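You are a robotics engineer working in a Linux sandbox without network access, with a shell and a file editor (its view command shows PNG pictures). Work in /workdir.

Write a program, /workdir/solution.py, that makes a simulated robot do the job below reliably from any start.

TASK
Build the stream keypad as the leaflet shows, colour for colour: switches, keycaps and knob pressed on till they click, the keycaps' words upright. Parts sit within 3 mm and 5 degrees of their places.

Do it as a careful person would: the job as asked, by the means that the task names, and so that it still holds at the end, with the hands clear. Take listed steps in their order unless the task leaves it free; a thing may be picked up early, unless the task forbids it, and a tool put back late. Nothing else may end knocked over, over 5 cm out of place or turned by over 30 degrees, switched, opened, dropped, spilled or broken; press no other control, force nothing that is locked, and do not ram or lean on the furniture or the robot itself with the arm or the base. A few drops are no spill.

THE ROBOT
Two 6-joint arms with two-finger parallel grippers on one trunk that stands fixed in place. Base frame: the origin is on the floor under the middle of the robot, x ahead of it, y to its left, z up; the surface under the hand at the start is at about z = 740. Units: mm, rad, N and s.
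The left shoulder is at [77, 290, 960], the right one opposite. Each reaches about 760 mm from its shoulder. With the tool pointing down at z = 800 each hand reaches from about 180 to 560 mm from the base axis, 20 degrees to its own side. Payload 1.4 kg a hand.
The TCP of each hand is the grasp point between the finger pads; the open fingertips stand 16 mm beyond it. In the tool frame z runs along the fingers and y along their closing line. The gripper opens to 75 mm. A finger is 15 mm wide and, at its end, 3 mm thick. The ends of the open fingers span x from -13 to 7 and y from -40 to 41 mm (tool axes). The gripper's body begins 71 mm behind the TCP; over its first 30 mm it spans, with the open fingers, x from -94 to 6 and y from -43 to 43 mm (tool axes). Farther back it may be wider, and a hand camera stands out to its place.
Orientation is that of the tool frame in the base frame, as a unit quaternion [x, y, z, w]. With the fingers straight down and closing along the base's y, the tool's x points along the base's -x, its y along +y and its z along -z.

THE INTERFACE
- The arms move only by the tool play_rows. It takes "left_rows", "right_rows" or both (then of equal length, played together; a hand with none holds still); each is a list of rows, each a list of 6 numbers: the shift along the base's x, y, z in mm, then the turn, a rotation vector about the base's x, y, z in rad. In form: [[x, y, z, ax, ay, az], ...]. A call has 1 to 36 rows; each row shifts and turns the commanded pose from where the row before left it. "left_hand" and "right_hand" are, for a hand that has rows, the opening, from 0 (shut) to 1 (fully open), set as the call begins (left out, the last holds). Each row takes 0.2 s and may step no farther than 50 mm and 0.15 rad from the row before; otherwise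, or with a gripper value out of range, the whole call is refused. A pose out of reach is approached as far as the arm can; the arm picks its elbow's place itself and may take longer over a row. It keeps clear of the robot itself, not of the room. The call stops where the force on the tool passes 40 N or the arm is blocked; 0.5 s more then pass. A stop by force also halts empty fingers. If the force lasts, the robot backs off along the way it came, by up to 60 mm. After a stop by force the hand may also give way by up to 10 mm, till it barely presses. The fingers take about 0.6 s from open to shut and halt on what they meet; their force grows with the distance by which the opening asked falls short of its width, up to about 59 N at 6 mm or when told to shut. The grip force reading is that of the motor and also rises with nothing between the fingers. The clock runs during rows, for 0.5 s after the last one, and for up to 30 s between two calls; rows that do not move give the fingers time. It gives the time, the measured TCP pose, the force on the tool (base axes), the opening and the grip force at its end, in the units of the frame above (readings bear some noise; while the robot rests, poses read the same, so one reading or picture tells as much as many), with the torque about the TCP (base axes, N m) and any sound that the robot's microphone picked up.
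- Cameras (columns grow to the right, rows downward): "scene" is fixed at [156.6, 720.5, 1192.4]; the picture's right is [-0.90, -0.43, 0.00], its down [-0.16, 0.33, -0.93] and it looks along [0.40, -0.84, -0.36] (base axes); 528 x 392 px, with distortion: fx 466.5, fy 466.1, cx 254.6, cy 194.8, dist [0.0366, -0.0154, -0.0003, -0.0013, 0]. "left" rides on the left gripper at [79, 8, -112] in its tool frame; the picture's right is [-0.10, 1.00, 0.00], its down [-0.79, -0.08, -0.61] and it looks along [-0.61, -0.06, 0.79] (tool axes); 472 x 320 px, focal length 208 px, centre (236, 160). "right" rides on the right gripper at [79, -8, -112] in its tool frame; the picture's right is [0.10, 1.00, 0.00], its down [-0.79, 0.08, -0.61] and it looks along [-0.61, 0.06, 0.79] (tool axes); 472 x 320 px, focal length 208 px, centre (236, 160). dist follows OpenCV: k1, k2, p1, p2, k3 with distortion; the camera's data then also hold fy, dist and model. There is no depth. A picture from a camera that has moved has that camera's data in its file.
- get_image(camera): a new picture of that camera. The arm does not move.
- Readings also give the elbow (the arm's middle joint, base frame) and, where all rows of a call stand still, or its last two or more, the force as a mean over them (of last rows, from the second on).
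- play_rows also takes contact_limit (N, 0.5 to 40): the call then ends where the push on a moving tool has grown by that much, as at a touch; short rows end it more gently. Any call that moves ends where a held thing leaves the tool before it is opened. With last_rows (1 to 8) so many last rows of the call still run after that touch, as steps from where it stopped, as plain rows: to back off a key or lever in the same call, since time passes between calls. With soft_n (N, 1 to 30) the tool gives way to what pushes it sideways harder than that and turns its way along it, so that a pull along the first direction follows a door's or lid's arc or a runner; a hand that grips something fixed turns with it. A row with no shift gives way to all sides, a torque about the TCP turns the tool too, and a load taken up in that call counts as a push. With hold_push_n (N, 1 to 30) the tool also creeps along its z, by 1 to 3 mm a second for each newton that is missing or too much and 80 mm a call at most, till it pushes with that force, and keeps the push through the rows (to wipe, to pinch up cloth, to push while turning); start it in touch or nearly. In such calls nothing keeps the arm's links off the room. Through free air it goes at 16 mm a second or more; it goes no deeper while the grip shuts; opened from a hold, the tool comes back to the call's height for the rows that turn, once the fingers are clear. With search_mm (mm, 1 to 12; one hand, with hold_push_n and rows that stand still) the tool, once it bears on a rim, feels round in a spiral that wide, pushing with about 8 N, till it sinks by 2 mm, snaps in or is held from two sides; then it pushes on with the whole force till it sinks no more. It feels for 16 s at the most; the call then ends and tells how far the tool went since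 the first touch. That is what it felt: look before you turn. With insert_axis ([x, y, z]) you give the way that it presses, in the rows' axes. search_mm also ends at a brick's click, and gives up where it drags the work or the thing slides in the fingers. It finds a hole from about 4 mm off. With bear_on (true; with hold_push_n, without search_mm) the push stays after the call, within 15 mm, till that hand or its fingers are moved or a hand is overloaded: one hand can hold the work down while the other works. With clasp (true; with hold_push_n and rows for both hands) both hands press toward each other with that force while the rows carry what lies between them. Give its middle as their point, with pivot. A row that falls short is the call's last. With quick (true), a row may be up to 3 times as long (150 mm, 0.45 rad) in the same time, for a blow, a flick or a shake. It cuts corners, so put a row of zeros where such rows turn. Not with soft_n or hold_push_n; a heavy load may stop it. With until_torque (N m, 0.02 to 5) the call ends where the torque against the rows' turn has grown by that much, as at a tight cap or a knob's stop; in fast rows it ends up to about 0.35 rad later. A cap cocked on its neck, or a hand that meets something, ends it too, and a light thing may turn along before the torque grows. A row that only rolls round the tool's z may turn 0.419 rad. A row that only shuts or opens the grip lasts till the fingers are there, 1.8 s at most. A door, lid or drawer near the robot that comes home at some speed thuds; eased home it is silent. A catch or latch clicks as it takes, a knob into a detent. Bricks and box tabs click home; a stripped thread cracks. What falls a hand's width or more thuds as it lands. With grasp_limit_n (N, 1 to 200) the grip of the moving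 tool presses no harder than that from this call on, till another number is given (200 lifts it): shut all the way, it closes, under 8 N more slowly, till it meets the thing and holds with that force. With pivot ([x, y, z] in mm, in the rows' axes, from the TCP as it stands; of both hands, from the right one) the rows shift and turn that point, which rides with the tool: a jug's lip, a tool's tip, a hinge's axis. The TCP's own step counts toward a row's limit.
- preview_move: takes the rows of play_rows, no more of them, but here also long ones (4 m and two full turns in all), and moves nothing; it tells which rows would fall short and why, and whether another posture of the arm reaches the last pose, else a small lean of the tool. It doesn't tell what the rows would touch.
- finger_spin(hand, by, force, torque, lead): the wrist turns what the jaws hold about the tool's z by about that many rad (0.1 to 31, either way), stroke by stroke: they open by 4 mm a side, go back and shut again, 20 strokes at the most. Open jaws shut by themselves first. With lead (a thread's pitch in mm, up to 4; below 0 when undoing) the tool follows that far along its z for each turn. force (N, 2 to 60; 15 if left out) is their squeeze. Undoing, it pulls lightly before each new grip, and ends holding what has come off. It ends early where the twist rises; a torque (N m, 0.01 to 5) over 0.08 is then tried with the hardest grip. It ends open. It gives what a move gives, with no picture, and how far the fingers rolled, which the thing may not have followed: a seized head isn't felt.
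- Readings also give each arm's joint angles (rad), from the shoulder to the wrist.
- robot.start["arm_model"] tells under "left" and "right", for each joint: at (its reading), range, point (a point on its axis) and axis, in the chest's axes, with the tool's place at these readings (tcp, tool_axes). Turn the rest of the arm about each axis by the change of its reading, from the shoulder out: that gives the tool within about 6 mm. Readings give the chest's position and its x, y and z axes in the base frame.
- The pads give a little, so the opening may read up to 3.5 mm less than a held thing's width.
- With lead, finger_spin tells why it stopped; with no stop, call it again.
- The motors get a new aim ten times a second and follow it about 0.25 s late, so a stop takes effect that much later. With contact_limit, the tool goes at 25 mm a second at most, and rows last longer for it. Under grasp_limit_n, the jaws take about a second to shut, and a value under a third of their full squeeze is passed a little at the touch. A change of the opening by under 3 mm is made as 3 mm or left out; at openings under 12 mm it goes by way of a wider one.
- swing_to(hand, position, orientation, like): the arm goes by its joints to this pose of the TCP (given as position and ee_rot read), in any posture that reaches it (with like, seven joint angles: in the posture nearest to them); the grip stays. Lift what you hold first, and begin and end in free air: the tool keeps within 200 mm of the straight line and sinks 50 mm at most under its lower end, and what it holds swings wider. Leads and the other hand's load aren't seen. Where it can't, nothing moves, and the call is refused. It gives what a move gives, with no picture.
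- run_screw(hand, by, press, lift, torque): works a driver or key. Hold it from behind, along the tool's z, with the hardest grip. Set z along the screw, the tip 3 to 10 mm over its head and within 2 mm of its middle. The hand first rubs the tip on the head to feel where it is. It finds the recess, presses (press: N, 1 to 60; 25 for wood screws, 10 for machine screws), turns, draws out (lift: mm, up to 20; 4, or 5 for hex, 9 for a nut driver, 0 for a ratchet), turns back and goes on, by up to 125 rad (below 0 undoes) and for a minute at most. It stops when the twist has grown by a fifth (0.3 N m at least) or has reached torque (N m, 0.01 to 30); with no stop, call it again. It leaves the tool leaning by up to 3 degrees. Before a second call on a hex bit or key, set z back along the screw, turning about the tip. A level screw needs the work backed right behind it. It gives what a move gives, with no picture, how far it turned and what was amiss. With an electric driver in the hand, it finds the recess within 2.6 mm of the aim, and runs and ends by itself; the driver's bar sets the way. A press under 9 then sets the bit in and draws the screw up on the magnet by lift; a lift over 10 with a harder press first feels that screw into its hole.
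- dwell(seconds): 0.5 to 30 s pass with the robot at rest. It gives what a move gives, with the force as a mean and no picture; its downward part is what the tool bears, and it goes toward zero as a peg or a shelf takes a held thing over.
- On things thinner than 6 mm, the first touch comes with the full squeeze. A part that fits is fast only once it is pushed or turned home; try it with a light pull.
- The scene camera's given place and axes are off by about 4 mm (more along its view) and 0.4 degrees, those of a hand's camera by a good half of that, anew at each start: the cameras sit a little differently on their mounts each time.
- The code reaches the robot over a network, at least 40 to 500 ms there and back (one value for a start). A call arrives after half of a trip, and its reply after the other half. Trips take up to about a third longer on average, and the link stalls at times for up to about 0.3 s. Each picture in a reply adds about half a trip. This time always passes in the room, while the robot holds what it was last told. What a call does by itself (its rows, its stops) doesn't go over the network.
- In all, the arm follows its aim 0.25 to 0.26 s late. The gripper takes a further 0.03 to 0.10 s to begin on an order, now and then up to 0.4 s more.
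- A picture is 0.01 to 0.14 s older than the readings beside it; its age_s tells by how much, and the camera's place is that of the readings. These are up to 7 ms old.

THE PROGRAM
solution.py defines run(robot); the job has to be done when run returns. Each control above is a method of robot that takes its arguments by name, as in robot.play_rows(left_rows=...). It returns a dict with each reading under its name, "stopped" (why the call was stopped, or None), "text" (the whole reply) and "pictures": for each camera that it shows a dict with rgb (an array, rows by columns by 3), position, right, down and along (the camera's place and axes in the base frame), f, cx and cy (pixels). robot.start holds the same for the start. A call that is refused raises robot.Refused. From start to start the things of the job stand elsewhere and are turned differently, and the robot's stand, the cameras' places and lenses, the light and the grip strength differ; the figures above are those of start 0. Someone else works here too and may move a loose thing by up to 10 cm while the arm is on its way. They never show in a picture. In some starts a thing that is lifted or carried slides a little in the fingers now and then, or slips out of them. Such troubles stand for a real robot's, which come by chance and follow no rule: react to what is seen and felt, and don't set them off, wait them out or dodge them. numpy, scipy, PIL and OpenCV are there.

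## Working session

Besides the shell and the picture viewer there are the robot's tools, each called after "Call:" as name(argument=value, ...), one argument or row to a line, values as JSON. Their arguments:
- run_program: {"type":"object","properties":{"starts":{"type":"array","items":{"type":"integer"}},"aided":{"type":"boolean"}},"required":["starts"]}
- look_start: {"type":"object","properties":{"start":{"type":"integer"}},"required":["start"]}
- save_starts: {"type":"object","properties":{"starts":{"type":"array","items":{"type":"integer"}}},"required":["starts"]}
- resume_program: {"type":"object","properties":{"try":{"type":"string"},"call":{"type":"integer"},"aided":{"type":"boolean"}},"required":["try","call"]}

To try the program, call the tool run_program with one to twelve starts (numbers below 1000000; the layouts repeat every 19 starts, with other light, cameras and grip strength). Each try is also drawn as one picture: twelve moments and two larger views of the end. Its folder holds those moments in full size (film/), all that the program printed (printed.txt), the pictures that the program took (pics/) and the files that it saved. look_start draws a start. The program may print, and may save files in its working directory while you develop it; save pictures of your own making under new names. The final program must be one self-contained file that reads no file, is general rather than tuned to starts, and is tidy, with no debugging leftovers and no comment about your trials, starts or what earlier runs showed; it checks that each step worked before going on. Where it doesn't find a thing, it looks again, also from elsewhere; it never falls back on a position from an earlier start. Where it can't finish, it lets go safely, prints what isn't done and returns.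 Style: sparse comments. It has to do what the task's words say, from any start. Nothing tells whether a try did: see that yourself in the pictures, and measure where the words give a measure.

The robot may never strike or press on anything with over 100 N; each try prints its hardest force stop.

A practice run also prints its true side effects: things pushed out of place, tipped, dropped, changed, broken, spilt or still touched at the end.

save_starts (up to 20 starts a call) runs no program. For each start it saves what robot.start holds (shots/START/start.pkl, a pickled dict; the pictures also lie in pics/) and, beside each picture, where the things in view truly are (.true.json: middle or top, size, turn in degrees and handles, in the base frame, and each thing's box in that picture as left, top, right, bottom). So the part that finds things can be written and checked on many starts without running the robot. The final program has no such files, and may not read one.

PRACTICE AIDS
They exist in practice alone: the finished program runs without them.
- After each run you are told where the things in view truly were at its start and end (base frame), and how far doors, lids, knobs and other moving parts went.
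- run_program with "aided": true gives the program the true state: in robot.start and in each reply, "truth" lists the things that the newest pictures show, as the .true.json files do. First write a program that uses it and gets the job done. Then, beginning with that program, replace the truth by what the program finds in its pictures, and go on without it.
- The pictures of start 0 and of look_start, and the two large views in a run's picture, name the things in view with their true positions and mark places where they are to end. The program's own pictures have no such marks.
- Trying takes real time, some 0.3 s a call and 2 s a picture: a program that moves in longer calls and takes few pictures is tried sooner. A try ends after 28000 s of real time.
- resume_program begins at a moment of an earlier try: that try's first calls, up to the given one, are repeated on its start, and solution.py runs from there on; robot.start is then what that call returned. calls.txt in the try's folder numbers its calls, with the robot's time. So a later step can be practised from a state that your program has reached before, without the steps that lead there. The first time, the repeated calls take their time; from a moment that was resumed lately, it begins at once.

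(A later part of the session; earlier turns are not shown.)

Call:
run_program(
  starts=[38,40,42,44,46,47,51,52,53,54,55,56],
  aided=true,
)

```text
start 38: the program ran to its end; ended at 2243 s after 950 calls; force stops 0; side effects: none; picture: runs/051_start38/film.png
truly, at the start (base frame, mm): keypad case middle [627.0, -20.0, 766.0], turned -90.0 degrees; switch plate middle [717.0, -20.0, 759.0], turned -90.0 degrees; keypad switch middle [530.0, -266.0, 757.0], turned -91.0 degrees; stream keycap middle [416.0, 138.0, 745.0], turned 162.0 degrees; keypad switch middle [377.0, 92.0, 748.0], turned 156.0 degrees; stream keycap middle [450.0, -149.0, 745.0], turned -4.0 degrees; keypad switch middle [447.0, 61.0, 747.0], turned 177.0 degrees; stream keycap middle [383.0, -72.0, 745.0], turned 47.0 degrees; keypad switch middle [475.0, -227.0, 757.0], turned 63.0 degrees; stream keycap middle [419.0, -207.0, 745.0], turned -124.0 degrees; keypad switch middle [494.0, -17.0, 757.0], turned -85.0 degrees; stream keycap middle [457.0, 214.0, 752.0], turned 47.0 degrees; keypad switch middle [418.0, 1.0, 748.0], turned -61.0 degrees; stream keycap middle [536.0, 167.0, 754.0], turned -118.0 degrees; volume knob middle [367.0, -153.0, 748.0], turned -178.0 degrees
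truly, at the end (base frame, mm): keypad case middle [525.0, -19.0, 766.0], turned -89.0 degrees; switch plate middle [525.0, -2.0, 771.0], turned -89.0 degrees; keypad switch middle [524.0, 58.0, 777.0], turned -88.0 degrees; stream keycap middle [524.0, 58.0, 787.0], turned -89.0 degrees; stream keycap middle [524.0, 34.0, 787.0], turned -89.0 degrees; keypad switch middle [525.0, 10.0, 777.0], turned -89.0 degrees; stream keycap middle [525.0, 10.0, 787.0], turned -89.0 degrees; keypad switch middle [525.0, -14.0, 777.0], turned 91.0 degrees; stream keycap middle [525.0, -14.0, 787.0], turned -90.0 degrees; keypad switch middle [525.0, -38.0, 777.0], turned -89.0 degrees; stream keycap middle [525.0, -38.0, 787.0], turned -89.0 degrees; stream keycap middle [526.0, -62.0, 787.0], turned -88.0 degrees; volume knob middle [527.0, -107.0, 780.0], turned 161.0 degrees; teal t-shirt middle [652.0, 420.0, 751.0], its own corners (two of the hem, then the upper outer ends) [[495.0, 374.0, 749.0], [495.0, 466.0, 750.0], [597.0, 520.0, 750.0], [597.0, 319.0, 750.0]], the middle of its top edge [469.0, 420.0, 742.0], 28% lying open
Trying again: the purple switch is not to be seen
Trying again: the case is no longer where it was
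Trying again: the right arm does not reach [520.   8. 802.]

start 40: the program ran to its end; ended at 1604 s after 770 calls; force stops 0; side effects: none; picture: runs/051_start40/film.png
truly, at the start (base frame, mm): keypad case middle [627.0, 80.0, 766.0], turned -90.0 degrees; switch plate middle [717.0, 80.0, 759.0], turned -90.0 degrees; keypad switch middle [596.0, -167.0, 757.0], turned 50.0 degrees; stream keycap middle [428.0, 200.0, 745.0], turned -163.0 degrees; keypad switch middle [358.0, 62.0, 748.0], turned -147.0 degrees; stream keycap middle [418.0, -156.0, 745.0], turned -62.0 degrees; keypad switch middle [548.0, 308.0, 757.0], turned -30.0 degrees; stream keycap middle [550.0, 269.0, 754.0], turned 46.0 degrees; keypad switch middle [610.0, -124.0, 757.0], turned -152.0 degrees; stream keycap middle [608.0, -71.0, 754.0], turned -9.0 degrees; keypad switch middle [516.0, 78.0, 757.0], turned 0.0 degrees; stream keycap middle [489.0, 268.0, 754.0], turned -26.0 degrees; keypad switch middle [434.0, 39.0, 748.0], turned -45.0 degrees; stream keycap middle [453.0, 108.0, 751.0], turned -119.0 degrees; volume knob middle [492.0, -145.0, 757.0], turned 112.0 degrees; keypad work board middle [622.0, 80.0, 748.0], turned -90.0 degrees
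truly, at the end (base frame, mm): keypad case middle [524.0, 63.0, 766.0], turned -91.0 degrees; switch plate middle [525.0, 79.0, 771.0], turned -91.0 degrees; keypad switch middle [526.0, 140.0, 777.0], turned 89.0 degrees; stream keycap middle [526.0, 140.0, 787.0], turned -93.0 degrees; keypad switch middle [525.0, 116.0, 777.0], turned -91.0 degrees; stream keycap middle [525.0, 116.0, 787.0], turned -91.0 degrees; keypad switch middle [525.0, 92.0, 777.0], turned -1.0 degrees; stream keycap middle [525.0, 92.0, 787.0], turned -90.0 degrees; keypad switch middle [524.0, 68.0, 777.0], turned 179.0 degrees; stream keycap middle [524.0, 68.0, 787.0], turned -91.0 degrees; keypad switch middle [524.0, 44.0, 777.0], turned -1.0 degrees; stream keycap middle [524.0, 44.0, 787.0], turned -91.0 degrees; keypad switch middle [524.0, 20.0, 777.0], turned -1.0 degrees; stream keycap middle [524.0, 20.0, 787.0], turned -91.0 degrees; volume knob middle [523.0, -25.0, 780.0], turned 135.0 degrees

start 42: the program ran to its end; ended at 1495 s after 703 calls; force stops 0; side effects: none; picture: runs/051_start42/film.png
truly, at the start (base frame, mm): keypad case middle [527.0, 30.0, 766.0], turned -90.0 degrees; switch plate middle [617.0, 30.0, 759.0], turned -90.0 degrees; keypad switch middle [439.0, -204.0, 757.0], turned -138.0 degrees; stream keycap middle [267.0, 13.0, 745.0], turned -77.0 degrees; keypad switch middle [349.0, 193.0, 748.0], turned 176.0 degrees; stream keycap middle [367.0, -178.0, 754.0], turned -142.0 degrees; keypad switch middle [292.0, 58.0, 748.0], turned 21.0 degrees; stream keycap middle [383.0, 257.0, 754.0], turned 34.0 degrees; keypad switch middle [271.0, -122.0, 748.0], turned -12.0 degrees; stream keycap middle [377.0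, -222.0, 754.0], turned -45.0 degrees; keypad switch middle [484.0, 234.0, 757.0], turned -130.0 degrees; stream keycap middle [306.0, 131.0, 745.0], turned 69.0 degrees; keypad switch middle [309.0, -56.0, 748.0], turned -164.0 degrees; stream keycap middle [262.0, 151.0, 745.0], turned 0.0 degrees; volume knob middle [482.0, -189.0, 757.0], turned -52.0 degrees; keypad work board middle [522.0, 30.0, 748.0], turned -90.0 degrees
truly, at the end (base frame, mm): keypad case middle [431.0, -4.0, 766.0], turned -89.0 degrees; switch plate middle [431.0, 13.0, 771.0], turned -89.0 degrees; keypad switch middle [430.0, 73.0, 777.0], turned -89.0 degrees; stream keycap middle [430.0, 73.0, 787.0], turned -90.0 degrees; keypad switch middle [431.0, 49.0, 777.0], turned -178.0 degrees; stream keycap middle [431.0, 49.0, 787.0], turned -89.0 degrees; keypad switch middle [431.0, 25.0, 777.0], turned 90.0 degrees; stream keycap middle [431.0, 25.0, 787.0], turned -89.0 degrees; keypad switch middle [431.0, 1.0, 777.0], turned -89.0 degrees; stream keycap middle [431.0, 1.0, 787.0], turned -91.0 degrees; keypad switch middle [432.0, -23.0, 777.0], turned -89.0 degrees; stream keycap middle [432.0, -23.0, 787.0], turned -89.0 degrees; keypad switch middle [432.0, -47.0, 777.0], turned 90.0 degrees; stream keycap middle [432.0, -47.0, 787.0], turned -90.0 degrees; volume knob middle [432.0, -92.0, 780.0], turned -29.0 degrees; teal t-shirt middle [552.0, 470.0, 751.0], its own corners (two of the hem, then the upper outer ends) [[395.0, 424.0, 749.0], [395.0, 516.0, 750.0], [497.0, 570.0, 750.0], [497.0, 369.0, 750.0]], the middle of its top edge [369.0, 470.0, 742.0], 28% lying open

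start 44: the program ran to its end; ended at 897 s after 263 calls; force stops 2, the hardest at 40 N; side effects: none; picture: runs/051_start44/film.png
truly, at the start (base frame, mm): keypad case middle [627.0, -70.0, 766.0], turned -90.0 degrees; switch plate middle [717.0, -70.0, 759.0], turned -90.0 degrees; keypad switch middle [492.0, -316.0, 757.0], turned -30.0 degrees; stream keycap middle [540.0, 164.0, 754.0], turned -49.0 degrees; keypad switch middle [517.0, 111.0, 757.0], turned -19.0 degrees; stream keycap middle [601.0, -280.0, 754.0], turned -57.0 degrees; keypad switch middle [507.0, 19.0, 757.0], turned -126.0 degrees; stream keycap middle [480.0, 163.0, 754.0], turned -2.0 degrees; keypad switch middle [467.0, -257.0, 757.0], turned 156.0 degrees; stream keycap middle [369.0, -217.0, 745.0], turned -97.0 degrees; keypad switch middle [449.0, 90.0, 748.0], turned -9.0 degrees; stream keycap middle [400.0, -76.0, 745.0], turned -2.0 degrees; keypad switch middle [429.0, 49.0, 748.0], turned -131.0 degrees; stream keycap middle [406.0, -26.0, 745.0], turned 17.0 degrees; volume knob middle [543.0, -297.0, 757.0], turned -95.0 degrees; keypad work board middle [622.0, -70.0, 748.0], turned -90.0 degrees
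truly, at the end (base frame, mm): keypad case middle [523.0, -36.0, 766.0], turned -89.0 degrees; switch plate middle [717.0, -70.0, 759.0], turned -90.0 degrees; keypad switch middle [492.0, -316.0, 757.0], turned -30.0 degrees; stream keycap middle [540.0, 164.0, 754.0], turned -49.0 degrees; keypad switch middle [517.0, 111.0, 757.0], turned -19.0 degrees; stream keycap middle [601.0, -280.0, 754.0], turned -57.0 degrees; keypad switch middle [351.0, -16.0, 748.0], turned -138.0 degrees; stream keycap middle [480.0, 163.0, 754.0], turned -2.0 degrees; keypad switch middle [467.0, -257.0, 757.0], turned 156.0 degrees; stream keycap middle [369.0, -217.0, 745.0], turned -97.0 degrees; keypad switch middle [449.0, 90.0, 748.0], turned -9.0 degrees; stream keycap middle [400.0, -76.0, 745.0], turned -2.0 degrees; keypad switch middle [429.0, 49.0, 748.0], turned -131.0 degrees; stream keycap middle [406.0, -26.0, 745.0], turned 17.0 degrees; volume knob middle [543.0, -297.0, 757.0], turned -95.0 degrees; teal t-shirt middle [652.0, 370.0, 751.0], its own corners (two of the hem, then the upper outer ends) [[495.0, 324.0, 749.0], [495.0, 416.0, 750.0], [597.0, 470.0, 750.0], [597.0, 269.0, 750.0]], the middle of its top edge [469.0, 370.0, 742.0], 28% lying open
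Trying again: the right arm does not reach [ 714. -154.  784.]
Trying again: the right arm was stopped on its way
Trying again: the plate is not to be seen
Trying again: the plate is not to be seen
Trying again: the plate is not to be seen
Trying again: the plate is not to be seen
Trying again: the plate is not to be seen
Trying again: the plate is not to be seen
Trying again: the plate is not to be seen
Trying again: the plate is not to be seen

start 46: the program ran to its end; ended at 1023 s after 277 calls; force stops 0; side effects: none; picture: runs/051_start46/film.png
truly, at the start (base frame, mm): keypad case middle [577.0, 80.0, 766.0], turned -90.0 degrees; switch plate middle [667.0, 80.0, 759.0], turned -90.0 degrees; keypad switch middle [366.0, -28.0, 748.0], turned -5.0 degrees; stream keycap middle [379.0, 314.0, 745.0], turned -25.0 degrees; keypad switch middle [311.0, 145.0, 748.0], turned 63.0 degrees; stream keycap middle [456.0, -143.0, 754.0], turned -47.0 degrees; keypad switch middle [444.0, 314.0, 757.0], turned -24.0 degrees; stream keycap middle [424.0, 275.0, 754.0], turned -94.0 degrees; keypad switch middle [370.0, 8.0, 748.0], turned 91.0 degrees; stream keycap middle [473.0, -100.0, 754.0], turned 128.0 degrees; keypad switch middle [386.0, 172.0, 748.0], turned 103.0 degrees; stream keycap middle [380.0, 224.0, 745.0], turned 108.0 degrees; keypad switch middle [494.0, 297.0, 757.0], turned 91.0 degrees; stream keycap middle [381.0, 61.0, 745.0], turned -93.0 degrees; volume knob middle [517.0, -143.0, 757.0], turned 134.0 degrees; keypad work board middle [572.0, 80.0, 748.0], turned -90.0 degrees
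truly, at the end (base frame, mm): keypad case middle [470.0, 43.0, 766.0], turned -90.0 degrees; switch plate middle [667.0, 80.0, 759.0], turned -90.0 degrees; keypad switch middle [366.0, -28.0, 748.0], turned -5.0 degrees; stream keycap middle [379.0, 314.0, 745.0], turned -25.0 degrees; keypad switch middle [311.0, 145.0, 748.0], turned 63.0 degrees; keypad switch middle [444.0, 314.0, 757.0], turned -24.0 degrees; stream keycap middle [424.0, 275.0, 754.0], turned -94.0 degrees; keypad switch middle [370.0, 8.0, 748.0], turned 91.0 degrees; stream keycap middle [473.0, -100.0, 754.0], turned 128.0 degrees; keypad switch middle [386.0, 172.0, 748.0], turned 103.0 degrees; stream keycap middle [380.0, 224.0, 745.0], turned 108.0 degrees; keypad switch middle [494.0, 297.0, 757.0], turned 91.0 degrees; stream keycap middle [381.0, 61.0, 745.0], turned -93.0 degrees; volume knob middle [517.0, -143.0, 757.0], turned 134.0 degrees; teal t-shirt middle [602.0, 520.0, 751.0], its own corners (two of the hem, then the upper outer ends) [[445.0, 474.0, 749.0], [445.0, 566.0, 750.0], [547.0, 620.0, 750.0], [547.0, 419.0, 750.0]], the middle of its top edge [419.0, 520.0, 742.0], 28% lying open
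Trying again: the plate is no longer where it was
Trying again: the plate is not to be seen
Trying again: the plate is not to be seen
Trying again: the plate is not to be seen
Trying again: the plate is not to be seen
Trying again: the plate is not to be seen
Trying again: the plate is not to be seen
Trying again: the plate is not to be seen
Trying again: the plate is not to be seen
Trying again: the plate is not to be seen

start 47: the program ran to its end; ended at 1098 s after 309 calls; force stops 0; side effects: none; picture: runs/051_start47/film.png
truly, at the start (base frame, mm): keypad case middle [527.0, -20.0, 766.0], turned -90.0 degrees; switch plate middle [617.0, -20.0, 759.0], turned -90.0 degrees; keypad switch middle [298.0, -121.0, 748.0], turned -124.0 degrees; stream keycap middle [254.0, 47.0, 745.0], turned 107.0 degrees; keypad switch middle [380.0, 75.0, 757.0], turned 12.0 degrees; stream keycap middle [482.0, -247.0, 754.0], turned -8.0 degrees; keypad switch middle [439.0, -48.0, 757.0], turned -83.0 degrees; stream keycap middle [325.0, 174.0, 745.0], turned -173.0 degrees; keypad switch middle [289.0, -193.0, 748.0], turned 47.0 degrees; stream keycap middle [524.0, -280.0, 754.0], turned -4.0 degrees; keypad switch middle [397.0, 210.0, 757.0], turned -32.0 degrees; stream keycap middle [295.0, -9.0, 745.0], turned -11.0 degrees; keypad switch middle [318.0, 91.0, 748.0], turned -27.0 degrees; stream keycap middle [422.0, 161.0, 754.0], turned 127.0 degrees; volume knob middle [515.0, -188.0, 757.0], turned -19.0 degrees; keypad work board middle [522.0, -20.0, 748.0], turned -90.0 degrees
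truly, at the end (base frame, mm): keypad case middle [430.0, -4.0, 766.0], turned -90.0 degrees; switch plate middle [604.0, -27.0, 759.0], turned -90.0 degrees; keypad switch middle [298.0, -121.0, 748.0], turned -124.0 degrees; stream keycap middle [254.0, 47.0, 745.0], turned 107.0 degrees; stream keycap middle [482.0, -247.0, 754.0], turned -8.0 degrees; keypad switch middle [448.0, -190.0, 757.0], turned -73.0 degrees; stream keycap middle [325.0, 174.0, 745.0], turned -173.0 degrees; keypad switch middle [289.0, -193.0, 748.0], turned 47.0 degrees; stream keycap middle [524.0, -280.0, 754.0], turned -4.0 degrees; keypad switch middle [397.0, 210.0, 757.0], turned -32.0 degrees; stream keycap middle [295.0, -9.0, 745.0], turned -11.0 degrees; keypad switch middle [318.0, 91.0, 748.0], turned -27.0 degrees; volume knob middle [515.0, -188.0, 757.0], turned -19.0 degrees; teal t-shirt middle [552.0, 420.0, 751.0], its own corners (two of the hem, then the upper outer ends) [[397.0, 370.0, 749.0], [395.0, 466.0, 750.0], [497.0, 520.0, 750.0], [498.0, 318.0, 749.0]], the middle of its top edge [369.0, 419.0, 742.0], 28% lying open
Trying again: something slipped out of the right hand
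Trying again: the plate is not to be seen
Trying again: the plate is not to be seen
Trying again: the plate is not to be seen
Trying again: the plate is not to be seen
Trying again: the plate is not to be seen
Trying again: the plate is not to be seen
Trying again: the plate is not to be seen
Trying again: the plate is not to be seen
Trying again: the plate is not to be seen

start 51: the program ran to its end; ended at 1330 s after 607 calls; force stops 0; side effects: none; picture: runs/051_start51/film.png
truly, at the start (base frame, mm): keypad case middle [534.0, 135.0, 766.0], turned -90.0 degrees; switch plate middle [624.0, 135.0, 759.0], turned -90.0 degrees; keypad switch middle [310.0, 64.0, 748.0], turned -88.0 degrees; stream keycap middle [338.0, 200.0, 745.0], turned 165.0 degrees; keypad switch middle [293.0, 266.0, 748.0], turned -93.0 degrees; stream keycap middle [459.0, -54.0, 754.0], turned -10.0 degrees; keypad switch middle [360.0, 276.0, 748.0], turned 179.0 degrees; stream keycap middle [383.0, 339.0, 754.0], turned 162.0 degrees; keypad switch middle [420.0, -67.0, 757.0], turned -18.0 degrees; stream keycap middle [522.0, -110.0, 754.0], turned -75.0 degrees; keypad switch middle [430.0, 326.0, 757.0], turned 40.0 degrees; stream keycap middle [289.0, 170.0, 745.0], turned 165.0 degrees; keypad switch middle [341.0, 98.0, 748.0], turned -163.0 degrees; stream keycap middle [347.0, 134.0, 745.0], turned -15.0 degrees; volume knob middle [301.0, -50.0, 748.0], turned 67.0 degrees; keypad work board middle [529.0, 135.0, 748.0], turned -90.0 degrees
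truly, at the end (base frame, mm): keypad case middle [432.0, 96.0, 766.0], turned -91.0 degrees; switch plate middle [433.0, 113.0, 771.0], turned -91.0 degrees; keypad switch middle [434.0, 173.0, 777.0], turned -1.0 degrees; stream keycap middle [434.0, 173.0, 787.0], turned -91.0 degrees; stream keycap middle [433.0, 149.0, 787.0], turned -91.0 degrees; stream keycap middle [433.0, 125.0, 787.0], turned -91.0 degrees; keypad switch middle [432.0, 101.0, 777.0], turned -1.0 degrees; stream keycap middle [432.0, 101.0, 787.0], turned -91.0 degrees; keypad switch middle [432.0, 77.0, 777.0], turned -1.0 degrees; stream keycap middle [432.0, 77.0, 787.0], turned -91.0 degrees; keypad switch middle [432.0, 53.0, 777.0], turned -91.0 degrees; stream keycap middle [432.0, 53.0, 787.0], turned -90.0 degrees; volume knob middle [431.0, 8.0, 780.0], turned 76.0 degrees; teal t-shirt middle [552.0, 570.0, 751.0], its own corners (two of the hem, then the upper outer ends) [[395.0, 524.0, 749.0], [395.0, 616.0, 750.0], [497.0, 670.0, 750.0], [497.0, 469.0, 750.0]], the middle of its top edge [369.0, 570.0, 742.0], 28% lying open; keypad work board middle [529.0, 135.0, 748.0], turned -90.0 degrees

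start 52: the program ran to its end; ended at 923 s after 262 calls; force stops 0; side effects: none; picture: runs/051_start52/film.png
truly, at the start (base frame, mm): keypad case middle [627.0, 30.0, 766.0], turned -90.0 degrees; switch plate middle [717.0, 30.0, 759.0], turned -90.0 degrees; keypad switch middle [410.0, -195.0, 748.0], turned -171.0 degrees; stream keycap middle [377.0, 147.0, 745.0], turned -172.0 degrees; keypad switch middle [539.0, 230.0, 757.0], turned 120.0 degrees; stream keycap middle [619.0, -130.0, 754.0], turned -166.0 degrees; keypad switch middle [572.0, 224.0, 757.0], turned -118.0 degrees; stream keycap middle [367.0, 87.0, 745.0], turned -159.0 degrees; keypad switch middle [474.0, -210.0, 757.0], turned -134.0 degrees; stream keycap middle [545.0, -234.0, 754.0], turned 146.0 degrees; keypad switch middle [395.0, -12.0, 748.0], turned 154.0 degrees; stream keycap middle [409.0, 89.0, 745.0], turned 99.0 degrees; keypad switch middle [336.0, 162.0, 748.0], turned -34.0 degrees; stream keycap middle [357.0, 11.0, 745.0], turned 30.0 degrees; volume knob middle [482.0, -160.0, 757.0], turned -59.0 degrees; keypad work board middle [622.0, 30.0, 748.0], turned -90.0 degrees
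truly, at the end (base frame, mm): keypad case middle [524.0, -5.0, 766.0], turned -90.0 degrees; switch plate middle [717.0, 30.0, 759.0], turned -90.0 degrees; keypad switch middle [410.0, -195.0, 748.0], turned -171.0 degrees; stream keycap middle [377.0, 147.0, 745.0], turned -172.0 degrees; keypad switch middle [539.0, 230.0, 757.0], turned 120.0 degrees; stream keycap middle [619.0, -130.0, 754.0], turned -166.0 degrees; keypad switch middle [572.0, 224.0, 757.0], turned -118.0 degrees; stream keycap middle [367.0, 87.0, 745.0], turned -159.0 degrees; keypad switch middle [474.0, -210.0, 757.0], turned -134.0 degrees; stream keycap middle [545.0, -234.0, 754.0], turned 146.0 degrees; keypad switch middle [395.0, -12.0, 748.0], turned 154.0 degrees; stream keycap middle [409.0, 89.0, 745.0], turned 99.0 degrees; keypad switch middle [336.0, 162.0, 748.0], turned -34.0 degrees; stream keycap middle [357.0, 11.0, 745.0], turned 30.0 degrees; volume knob middle [482.0, -160.0, 757.0], turned -59.0 degrees; teal t-shirt middle [652.0, 470.0, 751.0], its own corners (two of the hem, then the upper outer ends) [[495.0, 424.0, 749.0], [495.0, 516.0, 750.0], [597.0, 570.0, 750.0], [597.0, 369.0, 750.0]], the middle of its top edge [469.0, 470.0, 742.0], 28% lying open
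Trying again: the fingers do not get to their place
Trying again: the plate is not to be seen
Trying again: the plate is not to be seen
Trying again: the plate is not to be seen
Trying again: the plate is not to be seen
Trying again: the plate is not to be seen
Trying again: the plate is not to be seen
Trying again: the plate is not to be seen
Trying again: the plate is not to be seen
Trying again: the plate is not to be seen

start 53: the program ran to its end; ended at 1431 s after 693 calls; force stops 10, the hardest at 46 N; side effects: none; picture: runs/051_start53/film.png
truly, at the start (base frame, mm): keypad case middle [577.0, 130.0, 766.0], turned -90.0 degrees; switch plate middle [667.0, 130.0, 759.0], turned -90.0 degrees; keypad switch middle [373.0, 24.0, 748.0], turned 98.0 degrees; stream keycap middle [360.0, 207.0, 745.0], turned -50.0 degrees; keypad switch middle [346.0, 165.0, 748.0], turned 49.0 degrees; stream keycap middle [499.0, -133.0, 754.0], turned 124.0 degrees; keypad switch middle [489.0, 102.0, 757.0], turned -83.0 degrees; stream keycap middle [345.0, 308.0, 745.0], turned -149.0 degrees; keypad switch middle [398.0, -88.0, 748.0], turned 83.0 degrees; stream keycap middle [442.0, -106.0, 754.0], turned -84.0 degrees; keypad switch middle [437.0, 364.0, 757.0], turned -110.0 degrees; stream keycap middle [361.0, 101.0, 745.0], turned -108.0 degrees; keypad switch middle [297.0, 140.0, 748.0], turned -132.0 degrees; stream keycap middle [424.0, 325.0, 754.0], turned -17.0 degrees; volume knob middle [556.0, -103.0, 757.0], turned -150.0 degrees; keypad work board middle [572.0, 130.0, 748.0], turned -90.0 degrees
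truly, at the end (base frame, mm): keypad case middle [475.0, 40.0, 766.0], turned -91.0 degrees; switch plate middle [476.0, 57.0, 771.0], turned -92.0 degrees; keypad switch middle [477.0, 117.0, 777.0], turned 179.0 degrees; stream keycap middle [477.0, 117.0, 787.0], turned -90.0 degrees; keypad switch middle [477.0, 93.0, 777.0], turned 88.0 degrees; stream keycap middle [477.0, 93.0, 787.0], turned -92.0 degrees; keypad switch middle [476.0, 69.0, 777.0], turned -93.0 degrees; stream keycap middle [476.0, 69.0, 787.0], turned -93.0 degrees; keypad switch middle [475.0, 45.0, 777.0], turned 87.0 degrees; stream keycap middle [475.0, 45.0, 787.0], turned -92.0 degrees; keypad switch middle [475.0, 21.0, 777.0], turned -92.0 degrees; stream keycap middle [475.0, 21.0, 787.0], turned -91.0 degrees; keypad switch middle [474.0, -3.0, 777.0], turned 179.0 degrees; stream keycap middle [474.0, -3.0, 787.0], turned -94.0 degrees; volume knob middle [473.0, -48.0, 780.0], turned -115.0 degrees; teal t-shirt middle [602.0, 570.0, 751.0], its own corners (two of the hem, then the upper outer ends) [[445.0, 524.0, 749.0], [445.0, 616.0, 750.0], [547.0, 670.0, 750.0], [547.0, 469.0, 750.0]], the middle of its top edge [419.0, 570.0, 742.0], 28% lying open
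Trying again: the left arm was stopped on its way
Trying again: the case is no longer where it was
Trying again: the left arm was stopped on its way
Trying again: the left arm was stopped on its way
Trying again: the left arm was stopped on its way
Trying again: the left arm was stopped on its way

start 54: the program ran to its end; ended at 1272 s after 588 calls; force stops 0; side effects: none; picture: runs/051_start54/film.png
truly, at the start (base frame, mm): keypad case middle [527.0, 30.0, 766.0], turned -90.0 degrees; switch plate middle [617.0, 30.0, 759.0], turned -90.0 degrees; keypad switch middle [463.0, -164.0, 757.0], turned 163.0 degrees; stream keycap middle [271.0, 80.0, 745.0], turned -104.0 degrees; keypad switch middle [341.0, 195.0, 748.0], turned 87.0 degrees; stream keycap middle [325.0, -40.0, 745.0], turned 113.0 degrees; keypad switch middle [392.0, 219.0, 757.0], turned -65.0 degrees; stream keycap middle [385.0, 167.0, 754.0], turned -108.0 degrees; keypad switch middle [516.0, -227.0, 757.0], turned 60.0 degrees; stream keycap middle [307.0, -184.0, 745.0], turned -93.0 degrees; keypad switch middle [311.0, 90.0, 748.0], turned 6.0 degrees; stream keycap middle [435.0, 120.0, 754.0], turned 67.0 degrees; keypad switch middle [303.0, 234.0, 748.0], turned 136.0 degrees; stream keycap middle [321.0, 142.0, 745.0], turned -111.0 degrees; volume knob middle [393.0, -189.0, 757.0], turned 51.0 degrees; keypad work board middle [522.0, 30.0, 748.0], turned -90.0 degrees
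truly, at the end (base frame, mm): keypad case middle [429.0, -4.0, 766.0], turned -90.0 degrees; switch plate middle [429.0, 13.0, 771.0], turned -90.0 degrees; keypad switch middle [430.0, 73.0, 777.0], turned 180.0 degrees; stream keycap middle [430.0, 73.0, 787.0], turned -90.0 degrees; stream keycap middle [430.0, 49.0, 787.0], turned -90.0 degrees; stream keycap middle [429.0, 25.0, 787.0], turned -91.0 degrees; stream keycap middle [429.0, 1.0, 787.0], turned -90.0 degrees; keypad switch middle [429.0, -23.0, 777.0], turned -90.0 degrees; stream keycap middle [429.0, -23.0, 787.0], turned -90.0 degrees; keypad switch middle [429.0, -47.0, 777.0], turned 91.0 degrees; stream keycap middle [429.0, -47.0, 787.0], turned -91.0 degrees; volume knob middle [429.0, -92.0, 780.0], turned 84.0 degrees; teal t-shirt middle [552.0, 470.0, 751.0], its own corners (two of the hem, then the upper outer ends) [[395.0, 424.0, 749.0], [395.0, 516.0, 750.0], [497.0, 570.0, 750.0], [497.0, 369.0, 750.0]], the middle of its top edge [369.0, 470.0, 742.0], 28% lying open
Trying again: the fingers do not get to their place

start 55: the program ran to its end; ended at 3352 s after 1196 calls; force stops 0; side effects: none; picture: runs/051_start55/film.png
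truly, at the start (base frame, mm): keypad case middle [577.0, -70.0, 766.0], turned -90.0 degrees; switch plate middle [667.0, -70.0, 759.0], turned -90.0 degrees; keypad switch middle [472.0, -309.0, 757.0], turned -130.0 degrees; stream keycap middle [399.0, -10.0, 745.0], turned 12.0 degrees; keypad switch middle [306.0, -26.0, 748.0], turned -52.0 degrees; stream keycap middle [568.0, -217.0, 754.0], turned -4.0 degrees; keypad switch middle [330.0, -65.0, 748.0], turned 153.0 degrees; stream keycap middle [375.0, -79.0, 745.0], turned 4.0 degrees; keypad switch middle [414.0, -260.0, 757.0], turned -51.0 degrees; stream keycap middle [516.0, -265.0, 754.0], turned 141.0 degrees; keypad switch middle [429.0, 155.0, 757.0], turned -154.0 degrees; stream keycap middle [451.0, 119.0, 754.0], turned -137.0 degrees; keypad switch middle [298.0, 27.0, 748.0], turned 149.0 degrees; stream keycap middle [308.0, -116.0, 745.0], turned 148.0 degrees; volume knob middle [380.0, -182.0, 748.0], turned 97.0 degrees; keypad work board middle [572.0, -70.0, 748.0], turned -90.0 degrees
truly, at the end (base frame, mm): keypad case middle [476.0, -34.0, 766.0], turned -87.0 degrees; switch plate middle [475.0, -17.0, 771.0], turned -87.0 degrees; keypad switch middle [472.0, 43.0, 777.0], turned -88.0 degrees; stream keycap middle [472.0, 43.0, 787.0], turned -87.0 degrees; keypad switch middle [210.0, -7.0, 748.0], turned -50.0 degrees; stream keycap middle [568.0, -217.0, 754.0], turned -4.0 degrees; keypad switch middle [475.0, -5.0, 777.0], turned 93.0 degrees; stream keycap middle [475.0, -5.0, 787.0], turned -88.0 degrees; keypad switch middle [476.0, -29.0, 777.0], turned 3.0 degrees; stream keycap middle [476.0, -29.0, 787.0], turned -87.0 degrees; keypad switch middle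 [477.0, -53.0, 777.0], turned -177.0 degrees; stream keycap middle [477.0, -53.0, 787.0], turned -87.0 degrees; keypad switch middle [531.0, -125.0, 756.0], turned -157.0 degrees; stream keycap middle [308.0, -116.0, 745.0], turned 148.0 degrees; volume knob middle [481.0, -122.0, 780.0], turned 77.0 degrees; teal t-shirt middle [602.0, 370.0, 751.0], its own corners (two of the hem, then the upper outer ends) [[445.0, 324.0, 749.0], [445.0, 416.0, 750.0], [547.0, 470.0, 750.0], [547.0, 269.0, 750.0]], the middle of its top edge [419.0, 370.0, 742.0], 28% lying open
Trying again: the fingers do not get to their place
Trying again: the left arm does not get to [203. -15. 838.]
Trying again: the right arm does not get to [ 167. -151.  855.]
Trying again: the yellow switch is not to be seen
Trying again: the left arm does not get to [203. -16. 838.]
Trying again: the right arm does not get to [498. -21. 851.]
Trying again: the right arm does not get to [ 167. -160.  855.]
Trying again: the yellow switch is not to be seen
Trying again: the right arm does not get to [ 167. -157.  855.]
Trying again: the yellow switch is not to be seen
Trying again: the yellow switch is not to be seen
Trying again: the left arm does not get to [202. -15. 838.]
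Trying again: the yellow switch is not to be seen
Trying again: the right arm does not get to [206.  -6. 833.]
Trying again: the left arm does not get to [329. 433. 851.]
Trying again: something slipped out of the right hand
Trying again: no grip reaches the orange switch
Trying again: no grip reaches the orange switch
Trying again: no grip reaches the orange switch
Trying again: no grip reaches the orange switch
Trying again: no grip reaches the orange switch
Trying again: no grip reaches the orange switch
Trying again: no grip reaches the orange switch
Trying again: no grip reaches the orange switch
Trying again: no grip reaches the orange switch
Trying again: no grip reaches the orange switch
Trying again: no grip reaches the orange switch
Trying again: no grip reaches the orange switch
Trying again: no grip reaches the orange switch

start 56: the program ran to its end; ended at 1501 s after 679 calls; force stops 0; side effects: none; picture: runs/051_start56/film.png
truly, at the start (base frame, mm): keypad case middle [527.0, 80.0, 766.0], turned -90.0 degrees; switch plate middle [617.0, 80.0, 759.0], turned -90.0 degrees; keypad switch middle [277.0, -37.0, 748.0], turned 54.0 degrees; stream keycap middle [324.0, 67.0, 745.0], turned -33.0 degrees; keypad switch middle [231.0, 79.0, 748.0], turned -165.0 degrees; stream keycap middle [540.0, -149.0, 754.0], turned -139.0 degrees; keypad switch middle [453.0, 272.0, 757.0], turned 80.0 degrees; stream keycap middle [256.0, 170.0, 745.0], turned -59.0 degrees; keypad switch middle [392.0, -111.0, 757.0], turned -13.0 degrees; stream keycap middle [331.0, 20.0, 745.0], turned -87.0 degrees; keypad switch middle [333.0, 121.0, 748.0], turned 6.0 degrees; stream keycap middle [275.0, 103.0, 745.0], turned 24.0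 degrees; keypad switch middle [286.0, 43.0, 748.0], turned 170.0 degrees; stream keycap middle [381.0, 266.0, 754.0], turned -112.0 degrees; volume knob middle [320.0, -35.0, 748.0], turned -88.0 degrees; keypad work board middle [522.0, 80.0, 748.0], turned -90.0 degrees
truly, at the end (base frame, mm): keypad case middle [429.0, 45.0, 766.0], turned -91.0 degrees; switch plate middle [429.0, 62.0, 771.0], turned -91.0 degrees; stream keycap middle [429.0, 74.0, 787.0], turned -91.0 degrees; stream keycap middle [429.0, 50.0, 787.0], turned -91.0 degrees; stream keycap middle [428.0, 26.0, 787.0], turned -91.0 degrees; keypad switch middle [428.0, 2.0, 777.0], turned 89.0 degrees; stream keycap middle [428.0, 2.0, 787.0], turned -91.0 degrees; volume knob middle [426.0, -43.0, 780.0], turned -90.0 degrees; teal t-shirt middle [552.0, 520.0, 751.0], its own corners (two of the hem, then the upper outer ends) [[395.0, 474.0, 749.0], [395.0, 566.0, 750.0], [497.0, 620.0, 750.0], [497.0, 419.0, 750.0]], the middle of its top edge [369.0, 520.0, 742.0], 28% lying open; keypad work board middle [522.0, 80.0, 748.0], turned -90.0 degrees
Trying again: something slipped out of the left hand
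Trying again: the left arm does not reach [394. 115. 810.]
Trying again: the white keycap is no longer where it was
```

```bash
cd /workdir; for s in 44 46 47 52; do echo == $s; grep -i "plate\|laid\|TROUBLE\|STOP" runs/051_start$s/out.txt | cut -c1-200 | sed -n 2,19p; done
```

```text
== 44
22 find plate 0.85 [708.5 -80.2 757. ] [ -0.   -0.  -90.9] False [([717.0, -70.0, 759.0], -90.0, 0)]
83 plate grip right cost 3.9 False lean 44
86   plate 0.83 [ 9.3 -0.5 -0. ] [-0.   0.   0.4] {'board': (97, 51), 'case': (0, 0)}
86 TROUBLE the right arm does not reach [ 714. -154.  784.] ['  File "solution.py", line 454, in land', '    raise Trouble("the %s arm does not reach %s" % (self.name, np.round(p)))']
90 STOP right stopped in row 7 (right hand): the force on the tool passed its limit at 40 N (the readings are from after the stop); the commanded pose is now the measured one [ 4.6  1.9 -0.8]
90 TROUBLE the right arm was stopped on its way ['    arm.go(path + [end], opening=opening)', '    raise Trouble("the %s arm was stopped on its way" % self.name)']
92 STOP right stopped in row 8 (right hand): the force on the tool passed its limit at 40 N (the readings are from after the stop); the commanded pose is now the measured one [ 3.7  0.5 -0.1]
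95 find plate 0.00 [ 182. -500.  740.] [  -0.   -0. -180.] False [([717.0, -70.0, 759.0], -90.0, 0)]
98 find plate 0.00 [ 182. -500.  740.] [  -0.   -0. -180.] False [([717.0, -70.0, 759.0], -90.0, 0)]
101 find plate 0.00 [ 182. -500.  740.] [  -0.   -0. -180.] False [([717.0, -70.0, 759.0], -90.0, 0)]
104 find plate 0.00 [ 182. -500.  740.] [  -0.   -0. -180.] False [([717.0, -70.0, 759.0], -90.0, 0)]
107 find plate 0.00 [ 182. -500.  740.] [  -0.   -0. -180.] False [([717.0, -70.0, 759.0], -90.0, 0)]
110 find plate 0.00 [ 182. -500.  740.] [  -0.   -0. -180.] False [([717.0, -70.0, 759.0], -90.0, 0)]
110 TROUBLE the plate is not to be seen ['    bench.seek_plate(placed([0, 60, MAT], bench.belief["board"]) if self.plate_near is None else self.plate_near)', '    raise Trouble("the plate is not to be
116 find plate 0.00 [ 182. -500.  740.] [  -0.   -0. -180.] False [([717.0, -70.0, 759.0], -90.0, 0)]
119 find plate 0.00 [ 182. -500.  740.] [  -0.   -0. -180.] False [([717.0, -70.0, 759.0], -90.0, 0)]
122 find plate 0.00 [ 182. -500.  740.] [  -0.   -0. -180.] False [([717.0, -70.0, 759.0], -90.0, 0)]
125 find plate 0.00 [ 182. -500.  740.] [  -0.   -0. -180.] False [([717.0, -70.0, 759.0], -90.0, 0)]
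== 46
22 find plate 0.85 [682.1  70.7 757. ] [  0.    0.  -90.3] False [([667.0, 80.0, 759.0], -90.0, 0)]
60 plate grip left cost 3.5 True lean 44
64   plate 0.00 [0. 0. 0.] [0. 0. 0.] {'board': (105, 14), 'case': (0, 0)}
64 TROUBLE the plate is no longer where it was ['    seen(self.bench.look(arm, (8, 5, 3, 2)))', '    raise Trouble("the plate is no longer where it was")']
70 find plate 0.00 [ 182. -500.  740.] [  -0.   -0. -180.] False [([667.0, 80.0, 759.0], -90.0, 0)]
74 find plate 0.00 [ 182. -500.  740.] [  -0.   -0. -180.] False [([667.0, 80.0, 759.0], -90.0, 0)]
78 find plate 0.00 [ 182. -500.  740.] [  -0.   -0. -180.] False [([667.0, 80.0, 759.0], -90.0, 0)]
81 find plate 0.00 [ 182. -500.  740.] [  -0.   -0. -180.] False [([667.0, 80.0, 759.0], -90.0, 0)]
85 find plate 0.00 [ 182. -500.  740.] [  -0.   -0. -180.] False [([667.0, 80.0, 759.0], -90.0, 0)]
88 find plate 0.00 [ 182. -500.  740.] [  -0.   -0. -180.] False [([667.0, 80.0, 759.0], -90.0, 0)]
88 TROUBLE the plate is not to be seen ['    bench.seek_plate(placed([0, 60, MAT], bench.belief["board"]) if self.plate_near is None else self.plate_near)', '    raise Trouble("the plate is not to be 
95 find plate 0.00 [ 182. -500.  740.] [  -0.   -0. -180.] False [([667.0, 80.0, 759.0], -90.0, 0)]
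98 find plate 0.00 [ 182. -500.  740.] [  -0.   -0. -180.] False [([667.0, 80.0, 759.0], -90.0, 0)]
101 find plate 0.00 [ 182. -500.  740.] [  -0.   -0. -180.] False [([667.0, 80.0, 759.0], -90.0, 0)]
104 find plate 0.00 [ 182. -500.  740.] [  -0.   -0. -180.] False [([667.0, 80.0, 759.0], -90.0, 0)]
107 find plate 0.00 [ 182. -500.  740.] [  -0.   -0. -180.] False [([667.0, 80.0, 759.0], -90.0, 0)]
110 find plate 0.00 [ 182. -500.  740.] [  -0.   -0. -180.] False [([667.0, 80.0, 759.0], -90.0, 0)]
110 TROUBLE the plate is not to be seen ['    bench.seek_plate(placed([0, 60, MAT], bench.belief["board"]) if self.plate_near is None else self.plate_near)', '    raise Trouble("the plate is not to be
== 47
22 find plate 0.79 [615.4 -35.6 757. ] [ -0.    0.  -91.7] False [([617.0, -20.0, 759.0], -90.0, 0)]
103 plate grip right cost 0.8 True lean 38
105   plate 0.85 [-1.3 -0.9 -0. ] [-0.  0.  0.] {'board': (127, 126), 'case': (0, 0)}
107   plate 0.84 [ 0.  0. -0.] [-0.   0.  -0.1] {'board': (107, 102), 'case': (0, 0)}
109   plate 0.84 [ 0.1 -0.  -0. ] [-0.  -0.  -0.1] {'board': (101, 100), 'case': (0, 0)}
111 plate gripped 8.9 [-0.7  0.3 -0.6] [-0.9  0.4  3.3] [([617.0, -20.0, 759.0], -90.0, 0)]
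112   plate 0.79 [-0.5  0.3 -0. ] [ 0.   0.  -0.1] {'board': (105, 101), 'case': (0, 0)}
114 STOP right stopped in row 5 (right hand): the held thing left the tool; the commanded pose is now the measured one [-5.2 -1.4  0.8]
114 TROUBLE something slipped out of the right hand ['    return all(self.answer(self.robot.play_rows(**{self.name + "_rows": rows[i:i + 36]}, **options))', '    raise Trouble("something slipped out o
119 find plate 0.00 [ 182. -500.  740.] [  -0.   -0. -180.] False [([604.0, -27.0, 759.0], -90.0, 19)]
122 find plate 0.00 [ 182. -500.  740.] [  -0.   -0. -180.] False [([604.0, -27.0, 759.0], -90.0, 19)]
125 find plate 0.00 [ 182. -500.  740.] [  -0.   -0. -180.] False [([604.0, -27.0, 759.0], -90.0, 19)]
128 find plate 0.00 [ 182. -500.  740.] [  -0.   -0. -180.] False [([604.0, -27.0, 759.0], -90.0, 19)]
131 find plate 0.00 [ 182. -500.  740.] [  -0.   -0. -180.] False [([604.0, -27.0, 759.0], -90.0, 19)]
134 find plate 0.00 [ 182. -500.  740.] [  -0.   -0. -180.] False [([604.0, -27.0, 759.0], -90.0, 19)]
134 TROUBLE the plate is not to be seen ['    bench.seek_plate(placed([0, 60, MAT], bench.belief["board"]) if self.plate_near is None else self.plate_near)', '    raise Trouble("the plate is not to be
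140 find plate 0.00 [ 182. -500.  740.] [  -0.   -0. -180.] False [([604.0, -27.0, 759.0], -90.0, 19)]
143 find plate 0.00 [ 182. -500.  740.] [  -0.   -0. -180.] False [([604.0, -27.0, 759.0], -90.0, 19)]
== 52
22 find plate 0.84 [726.8  21.4 757. ] [  0.   -0.  -90.1] False [([717.0, 30.0, 759.0], -90.0, 0)]
54 plate grip left cost 5.7 False lean 53
57   plate 0.75 [-0.4  0.  -0. ] [ 0.  -0.  -0.4] {'board': (97, 89), 'case': (0, 0)}
59   plate 0.65 [-0.4  0.2 -0. ] [ 0.  -0.   0.3] {'board': (94, 73), 'case': (0, 0)}
61   plate 0.62 [ 0.3 -0.7 -0. ] [ 0.  -0.   0.2] {'board': (92, 71), 'case': (0, 0)}
63   plate 0.47 [-0.  -0.4 -0. ] [ 0.  -0.   0.3] {'board': (82, 67), 'case': (0, 0)}
65   plate 0.64 [-0.4  0.6 -0. ] [ 0. -0. -0.] {'board': (91, 71), 'case': (0, 0)}
68 TROUBLE the fingers do not get to their place ['    arm.reach(*hold.tool(*bench.plate), 2)', '    raise Trouble("the fingers do not get to their place")']
73 find plate 0.00 [ 182. -500.  740.] [  -0.   -0. -180.] False [([717.0, 30.0, 759.0], -90.0, 0)]
77 find plate 0.00 [ 182. -500.  740.] [  -0.   -0. -180.] False [([717.0, 30.0, 759.0], -90.0, 0)]
80 find plate 0.00 [ 182. -500.  740.] [  -0.   -0. -180.] False [([717.0, 30.0, 759.0], -90.0, 0)]
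83 find plate 0.00 [ 182. -500.  740.] [  -0.   -0. -180.] False [([717.0, 30.0, 759.0], -90.0, 0)]
86 find plate 0.00 [ 182. -500.  740.] [  -0.   -0. -180.] False [([717.0, 30.0, 759.0], -90.0, 0)]
89 find plate 0.00 [ 182. -500.  740.] [  -0.   -0. -180.] False [([717.0, 30.0, 759.0], -90.0, 0)]
89 TROUBLE the plate is not to be seen ['    bench.seek_plate(placed([0, 60, MAT], bench.belief["board"]) if self.plate_near is None else self.plate_near)', '    raise Trouble("the plate is not to be 
95 find plate 0.00 [ 182. -500.  740.] [  -0.   -0. -180.] False [([717.0, 30.0, 759.0], -90.0, 0)]
98 find plate 0.00 [ 182. -500.  740.] [  -0.   -0. -180.] False [([717.0, 30.0, 759.0], -90.0, 0)]
101 find plate 0.00 [ 182. -500.  740.] [  -0.   -0. -180.] False [([717.0, 30.0, 759.0], -90.0, 0)]
```

```bash
cd /workdir && for s in 38 40 42 51 53 54 55 56; do echo == $s $(grep -c MOUNTED runs/051_start$s/out.txt); grep "TROUBLE\|STOP\|NO CLICK" runs/051_start$s/out.txt | cut -c1-130 | head -24; done
```

```text
== 38 13
393 TROUBLE the purple switch is not to be seen ['  File "solution.py", line 1931, in mount', '    raise Trouble("the %s %s is not
619 TROUBLE the case is no longer where it was ['    seen(self.bench.look(arm, (8, 5, 3, 2)))', '    raise Trouble("the case is no
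709 TROUBLE the right arm does not reach [520.   8. 802.] ['  File "solution.py", line 454, in land', '    raise Trouble("the %s a
== 40 13
== 42 13
== 51 13
== 53 13
356 STOP left stopped in row 9 (left hand): the force on the tool passed its limit at 40 N (the readings are from after the stop);
356 TROUBLE the left arm was stopped on its way ['    arm.go(path + [end], opening=opening)', '    raise Trouble("the %s arm was s
358 STOP left stopped in row 6 (left hand): the force on the tool passed its limit at 40 N (the readings are from after the stop);
363 TROUBLE the case is no longer where it was ['    seen(self.bench.look(arm, (8, 5, 3, 2)))', '    raise Trouble("the case is no
368 STOP left stopped in row 2 (left hand): the force on the tool passed its limit at 40 N (the readings are from after the stop);
368 TROUBLE the left arm was stopped on its way ['    arm.go(path + [end], opening=opening)', '    raise Trouble("the %s arm was s
370 STOP left stopped in row 5 (left hand): the force on the tool passed its limit at 40 N (the readings are from after the stop);
372 STOP left stopped in row 4 (left hand): the force on the tool passed its limit at 40 N (the readings are from after the stop);
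372 TROUBLE the left arm was stopped on its way ['    arm.go(path + [end], opening=opening)', '    raise Trouble("the %s arm was s
374 STOP left stopped in row 6 (left hand): the force on the tool passed its limit at 40 N (the readings are from after the stop);
376 STOP left stopped in row 4 (left hand): the force on the tool passed its limit at 41 N (the readings are from after the stop);
376 TROUBLE the left arm was stopped on its way ['    arm.go(path + [end], opening=opening)', '    raise Trouble("the %s arm was s
378 STOP left stopped in row 6 (left hand): the force on the tool passed its limit at 40 N (the readings are from after the stop);
380 STOP left stopped in row 5 (left hand): the force on the tool passed its limit at 46 N (the readings are from after the stop);
380 TROUBLE the left arm was stopped on its way ['    arm.go(path + [end], opening=opening)', '    raise Trouble("the %s arm was s
382 STOP left stopped in row 7 (left hand): the force on the tool passed its limit at 40 N (the readings are from after the stop);
== 54 13
307 TROUBLE the fingers do not get to their place ['    arm.reach(p, R, 2.2)', '    raise Trouble("the fingers do not get to their
== 55 9
44 TROUBLE the fingers do not get to their place ['    arm.reach(*hold.tool(*bench.on_case(0)), 2.5)', '    raise Trouble("the fin
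191 TROUBLE the left arm does not get to [203. -15. 838.] ['    arm.go(path + [end], opening=opening)', '    raise Trouble("the %s
241 TROUBLE the right arm does not get to [ 167. -151.  855.] ['    arm.go(path + [end], opening=opening)', '    raise Trouble("th
287 TROUBLE the yellow switch is not to be seen ['  File "solution.py", line 1931, in mount', '    raise Trouble("the %s %s is not
305 TROUBLE the left arm does not get to [203. -16. 838.] ['    arm.go(path + [end], opening=opening)', '    raise Trouble("the %s
334 TROUBLE the right arm does not get to [498. -21. 851.] ['    arm.go(path + [end], opening=opening)', '    raise Trouble("the %
377 TROUBLE the right arm does not get to [ 167. -160.  855.] ['    arm.go(path + [end], opening=opening)', '    raise Trouble("th
426 TROUBLE the yellow switch is not to be seen ['  File "solution.py", line 1931, in mount', '    raise Trouble("the %s %s is not
478 TROUBLE the right arm does not get to [ 167. -157.  855.] ['    arm.go(path + [end], opening=opening)', '    raise Trouble("th
526 TROUBLE the yellow switch is not to be seen ['  File "solution.py", line 1931, in mount', '    raise Trouble("the %s %s is not
580 TROUBLE the yellow switch is not to be seen ['  File "solution.py", line 1931, in mount', '    raise Trouble("the %s %s is not
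598 TROUBLE the left arm does not get to [202. -15. 838.] ['    arm.go(path + [end], opening=opening)', '    raise Trouble("the %s
655 TROUBLE the yellow switch is not to be seen ['  File "solution.py", line 1931, in mount', '    raise Trouble("the %s %s is not
678 TROUBLE the right arm does not get to [206.  -6. 833.] ['    arm.go(path + [end], opening=opening)', '    raise Trouble("the %
711 TROUBLE the left arm does not get to [329. 433. 851.] ['    arm.go(path + [end], opening=opening)', '    raise Trouble("the %s
862 STOP right stopped in row 12 (right hand): the held thing left the tool; the commanded pose is now the measured one [0.  0.4 1
862 TROUBLE something slipped out of the right hand ['    return all(self.answer(self.robot.play_rows(**{self.name + "_rows": rows
877 TROUBLE no grip reaches the orange switch ['    arm, hold, opening, direct = self.plan.taking(part, direct)', '    raise Troub
886 TROUBLE no grip reaches the orange switch ['    arm, hold, opening, direct = self.plan.taking(part, direct)', '    raise Troub
895 TROUBLE no grip reaches the orange switch ['    arm, hold, opening, direct = self.plan.taking(part, direct)', '    raise Troub
906 TROUBLE no grip reaches the orange switch ['    arm, hold, opening, direct = self.plan.taking(part, direct)', '    raise Troub
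915 TROUBLE no grip reaches the orange switch ['    arm, hold, opening, direct = self.plan.taking(part, direct)', '    raise Troub
924 TROUBLE no grip reaches the orange switch ['    arm, hold, opening, direct = self.plan.taking(part, direct)', '    raise Troub
933 TROUBLE no grip reaches the orange switch ['    arm, hold, opening, direct = self.plan.taking(part, direct)', '    raise Troub
== 56 13
112 STOP left stopped in row 4 (left hand): the held thing left the tool; the commanded pose is now the measured one [-1.1  1.3 -1
112 TROUBLE something slipped out of the left hand ['    return all(self.answer(self.robot.play_rows(**{self.name + "_rows": rows[
411 TROUBLE the left arm does not reach [394. 115. 810.] ['  File "solution.py", line 454, in land', '    raise Trouble("the %s ar
421 TROUBLE the white keycap is no longer where it was ['    self.come_down(arm, lambda: hold.tool(part.p, part.R), [24, 18], lamb
```

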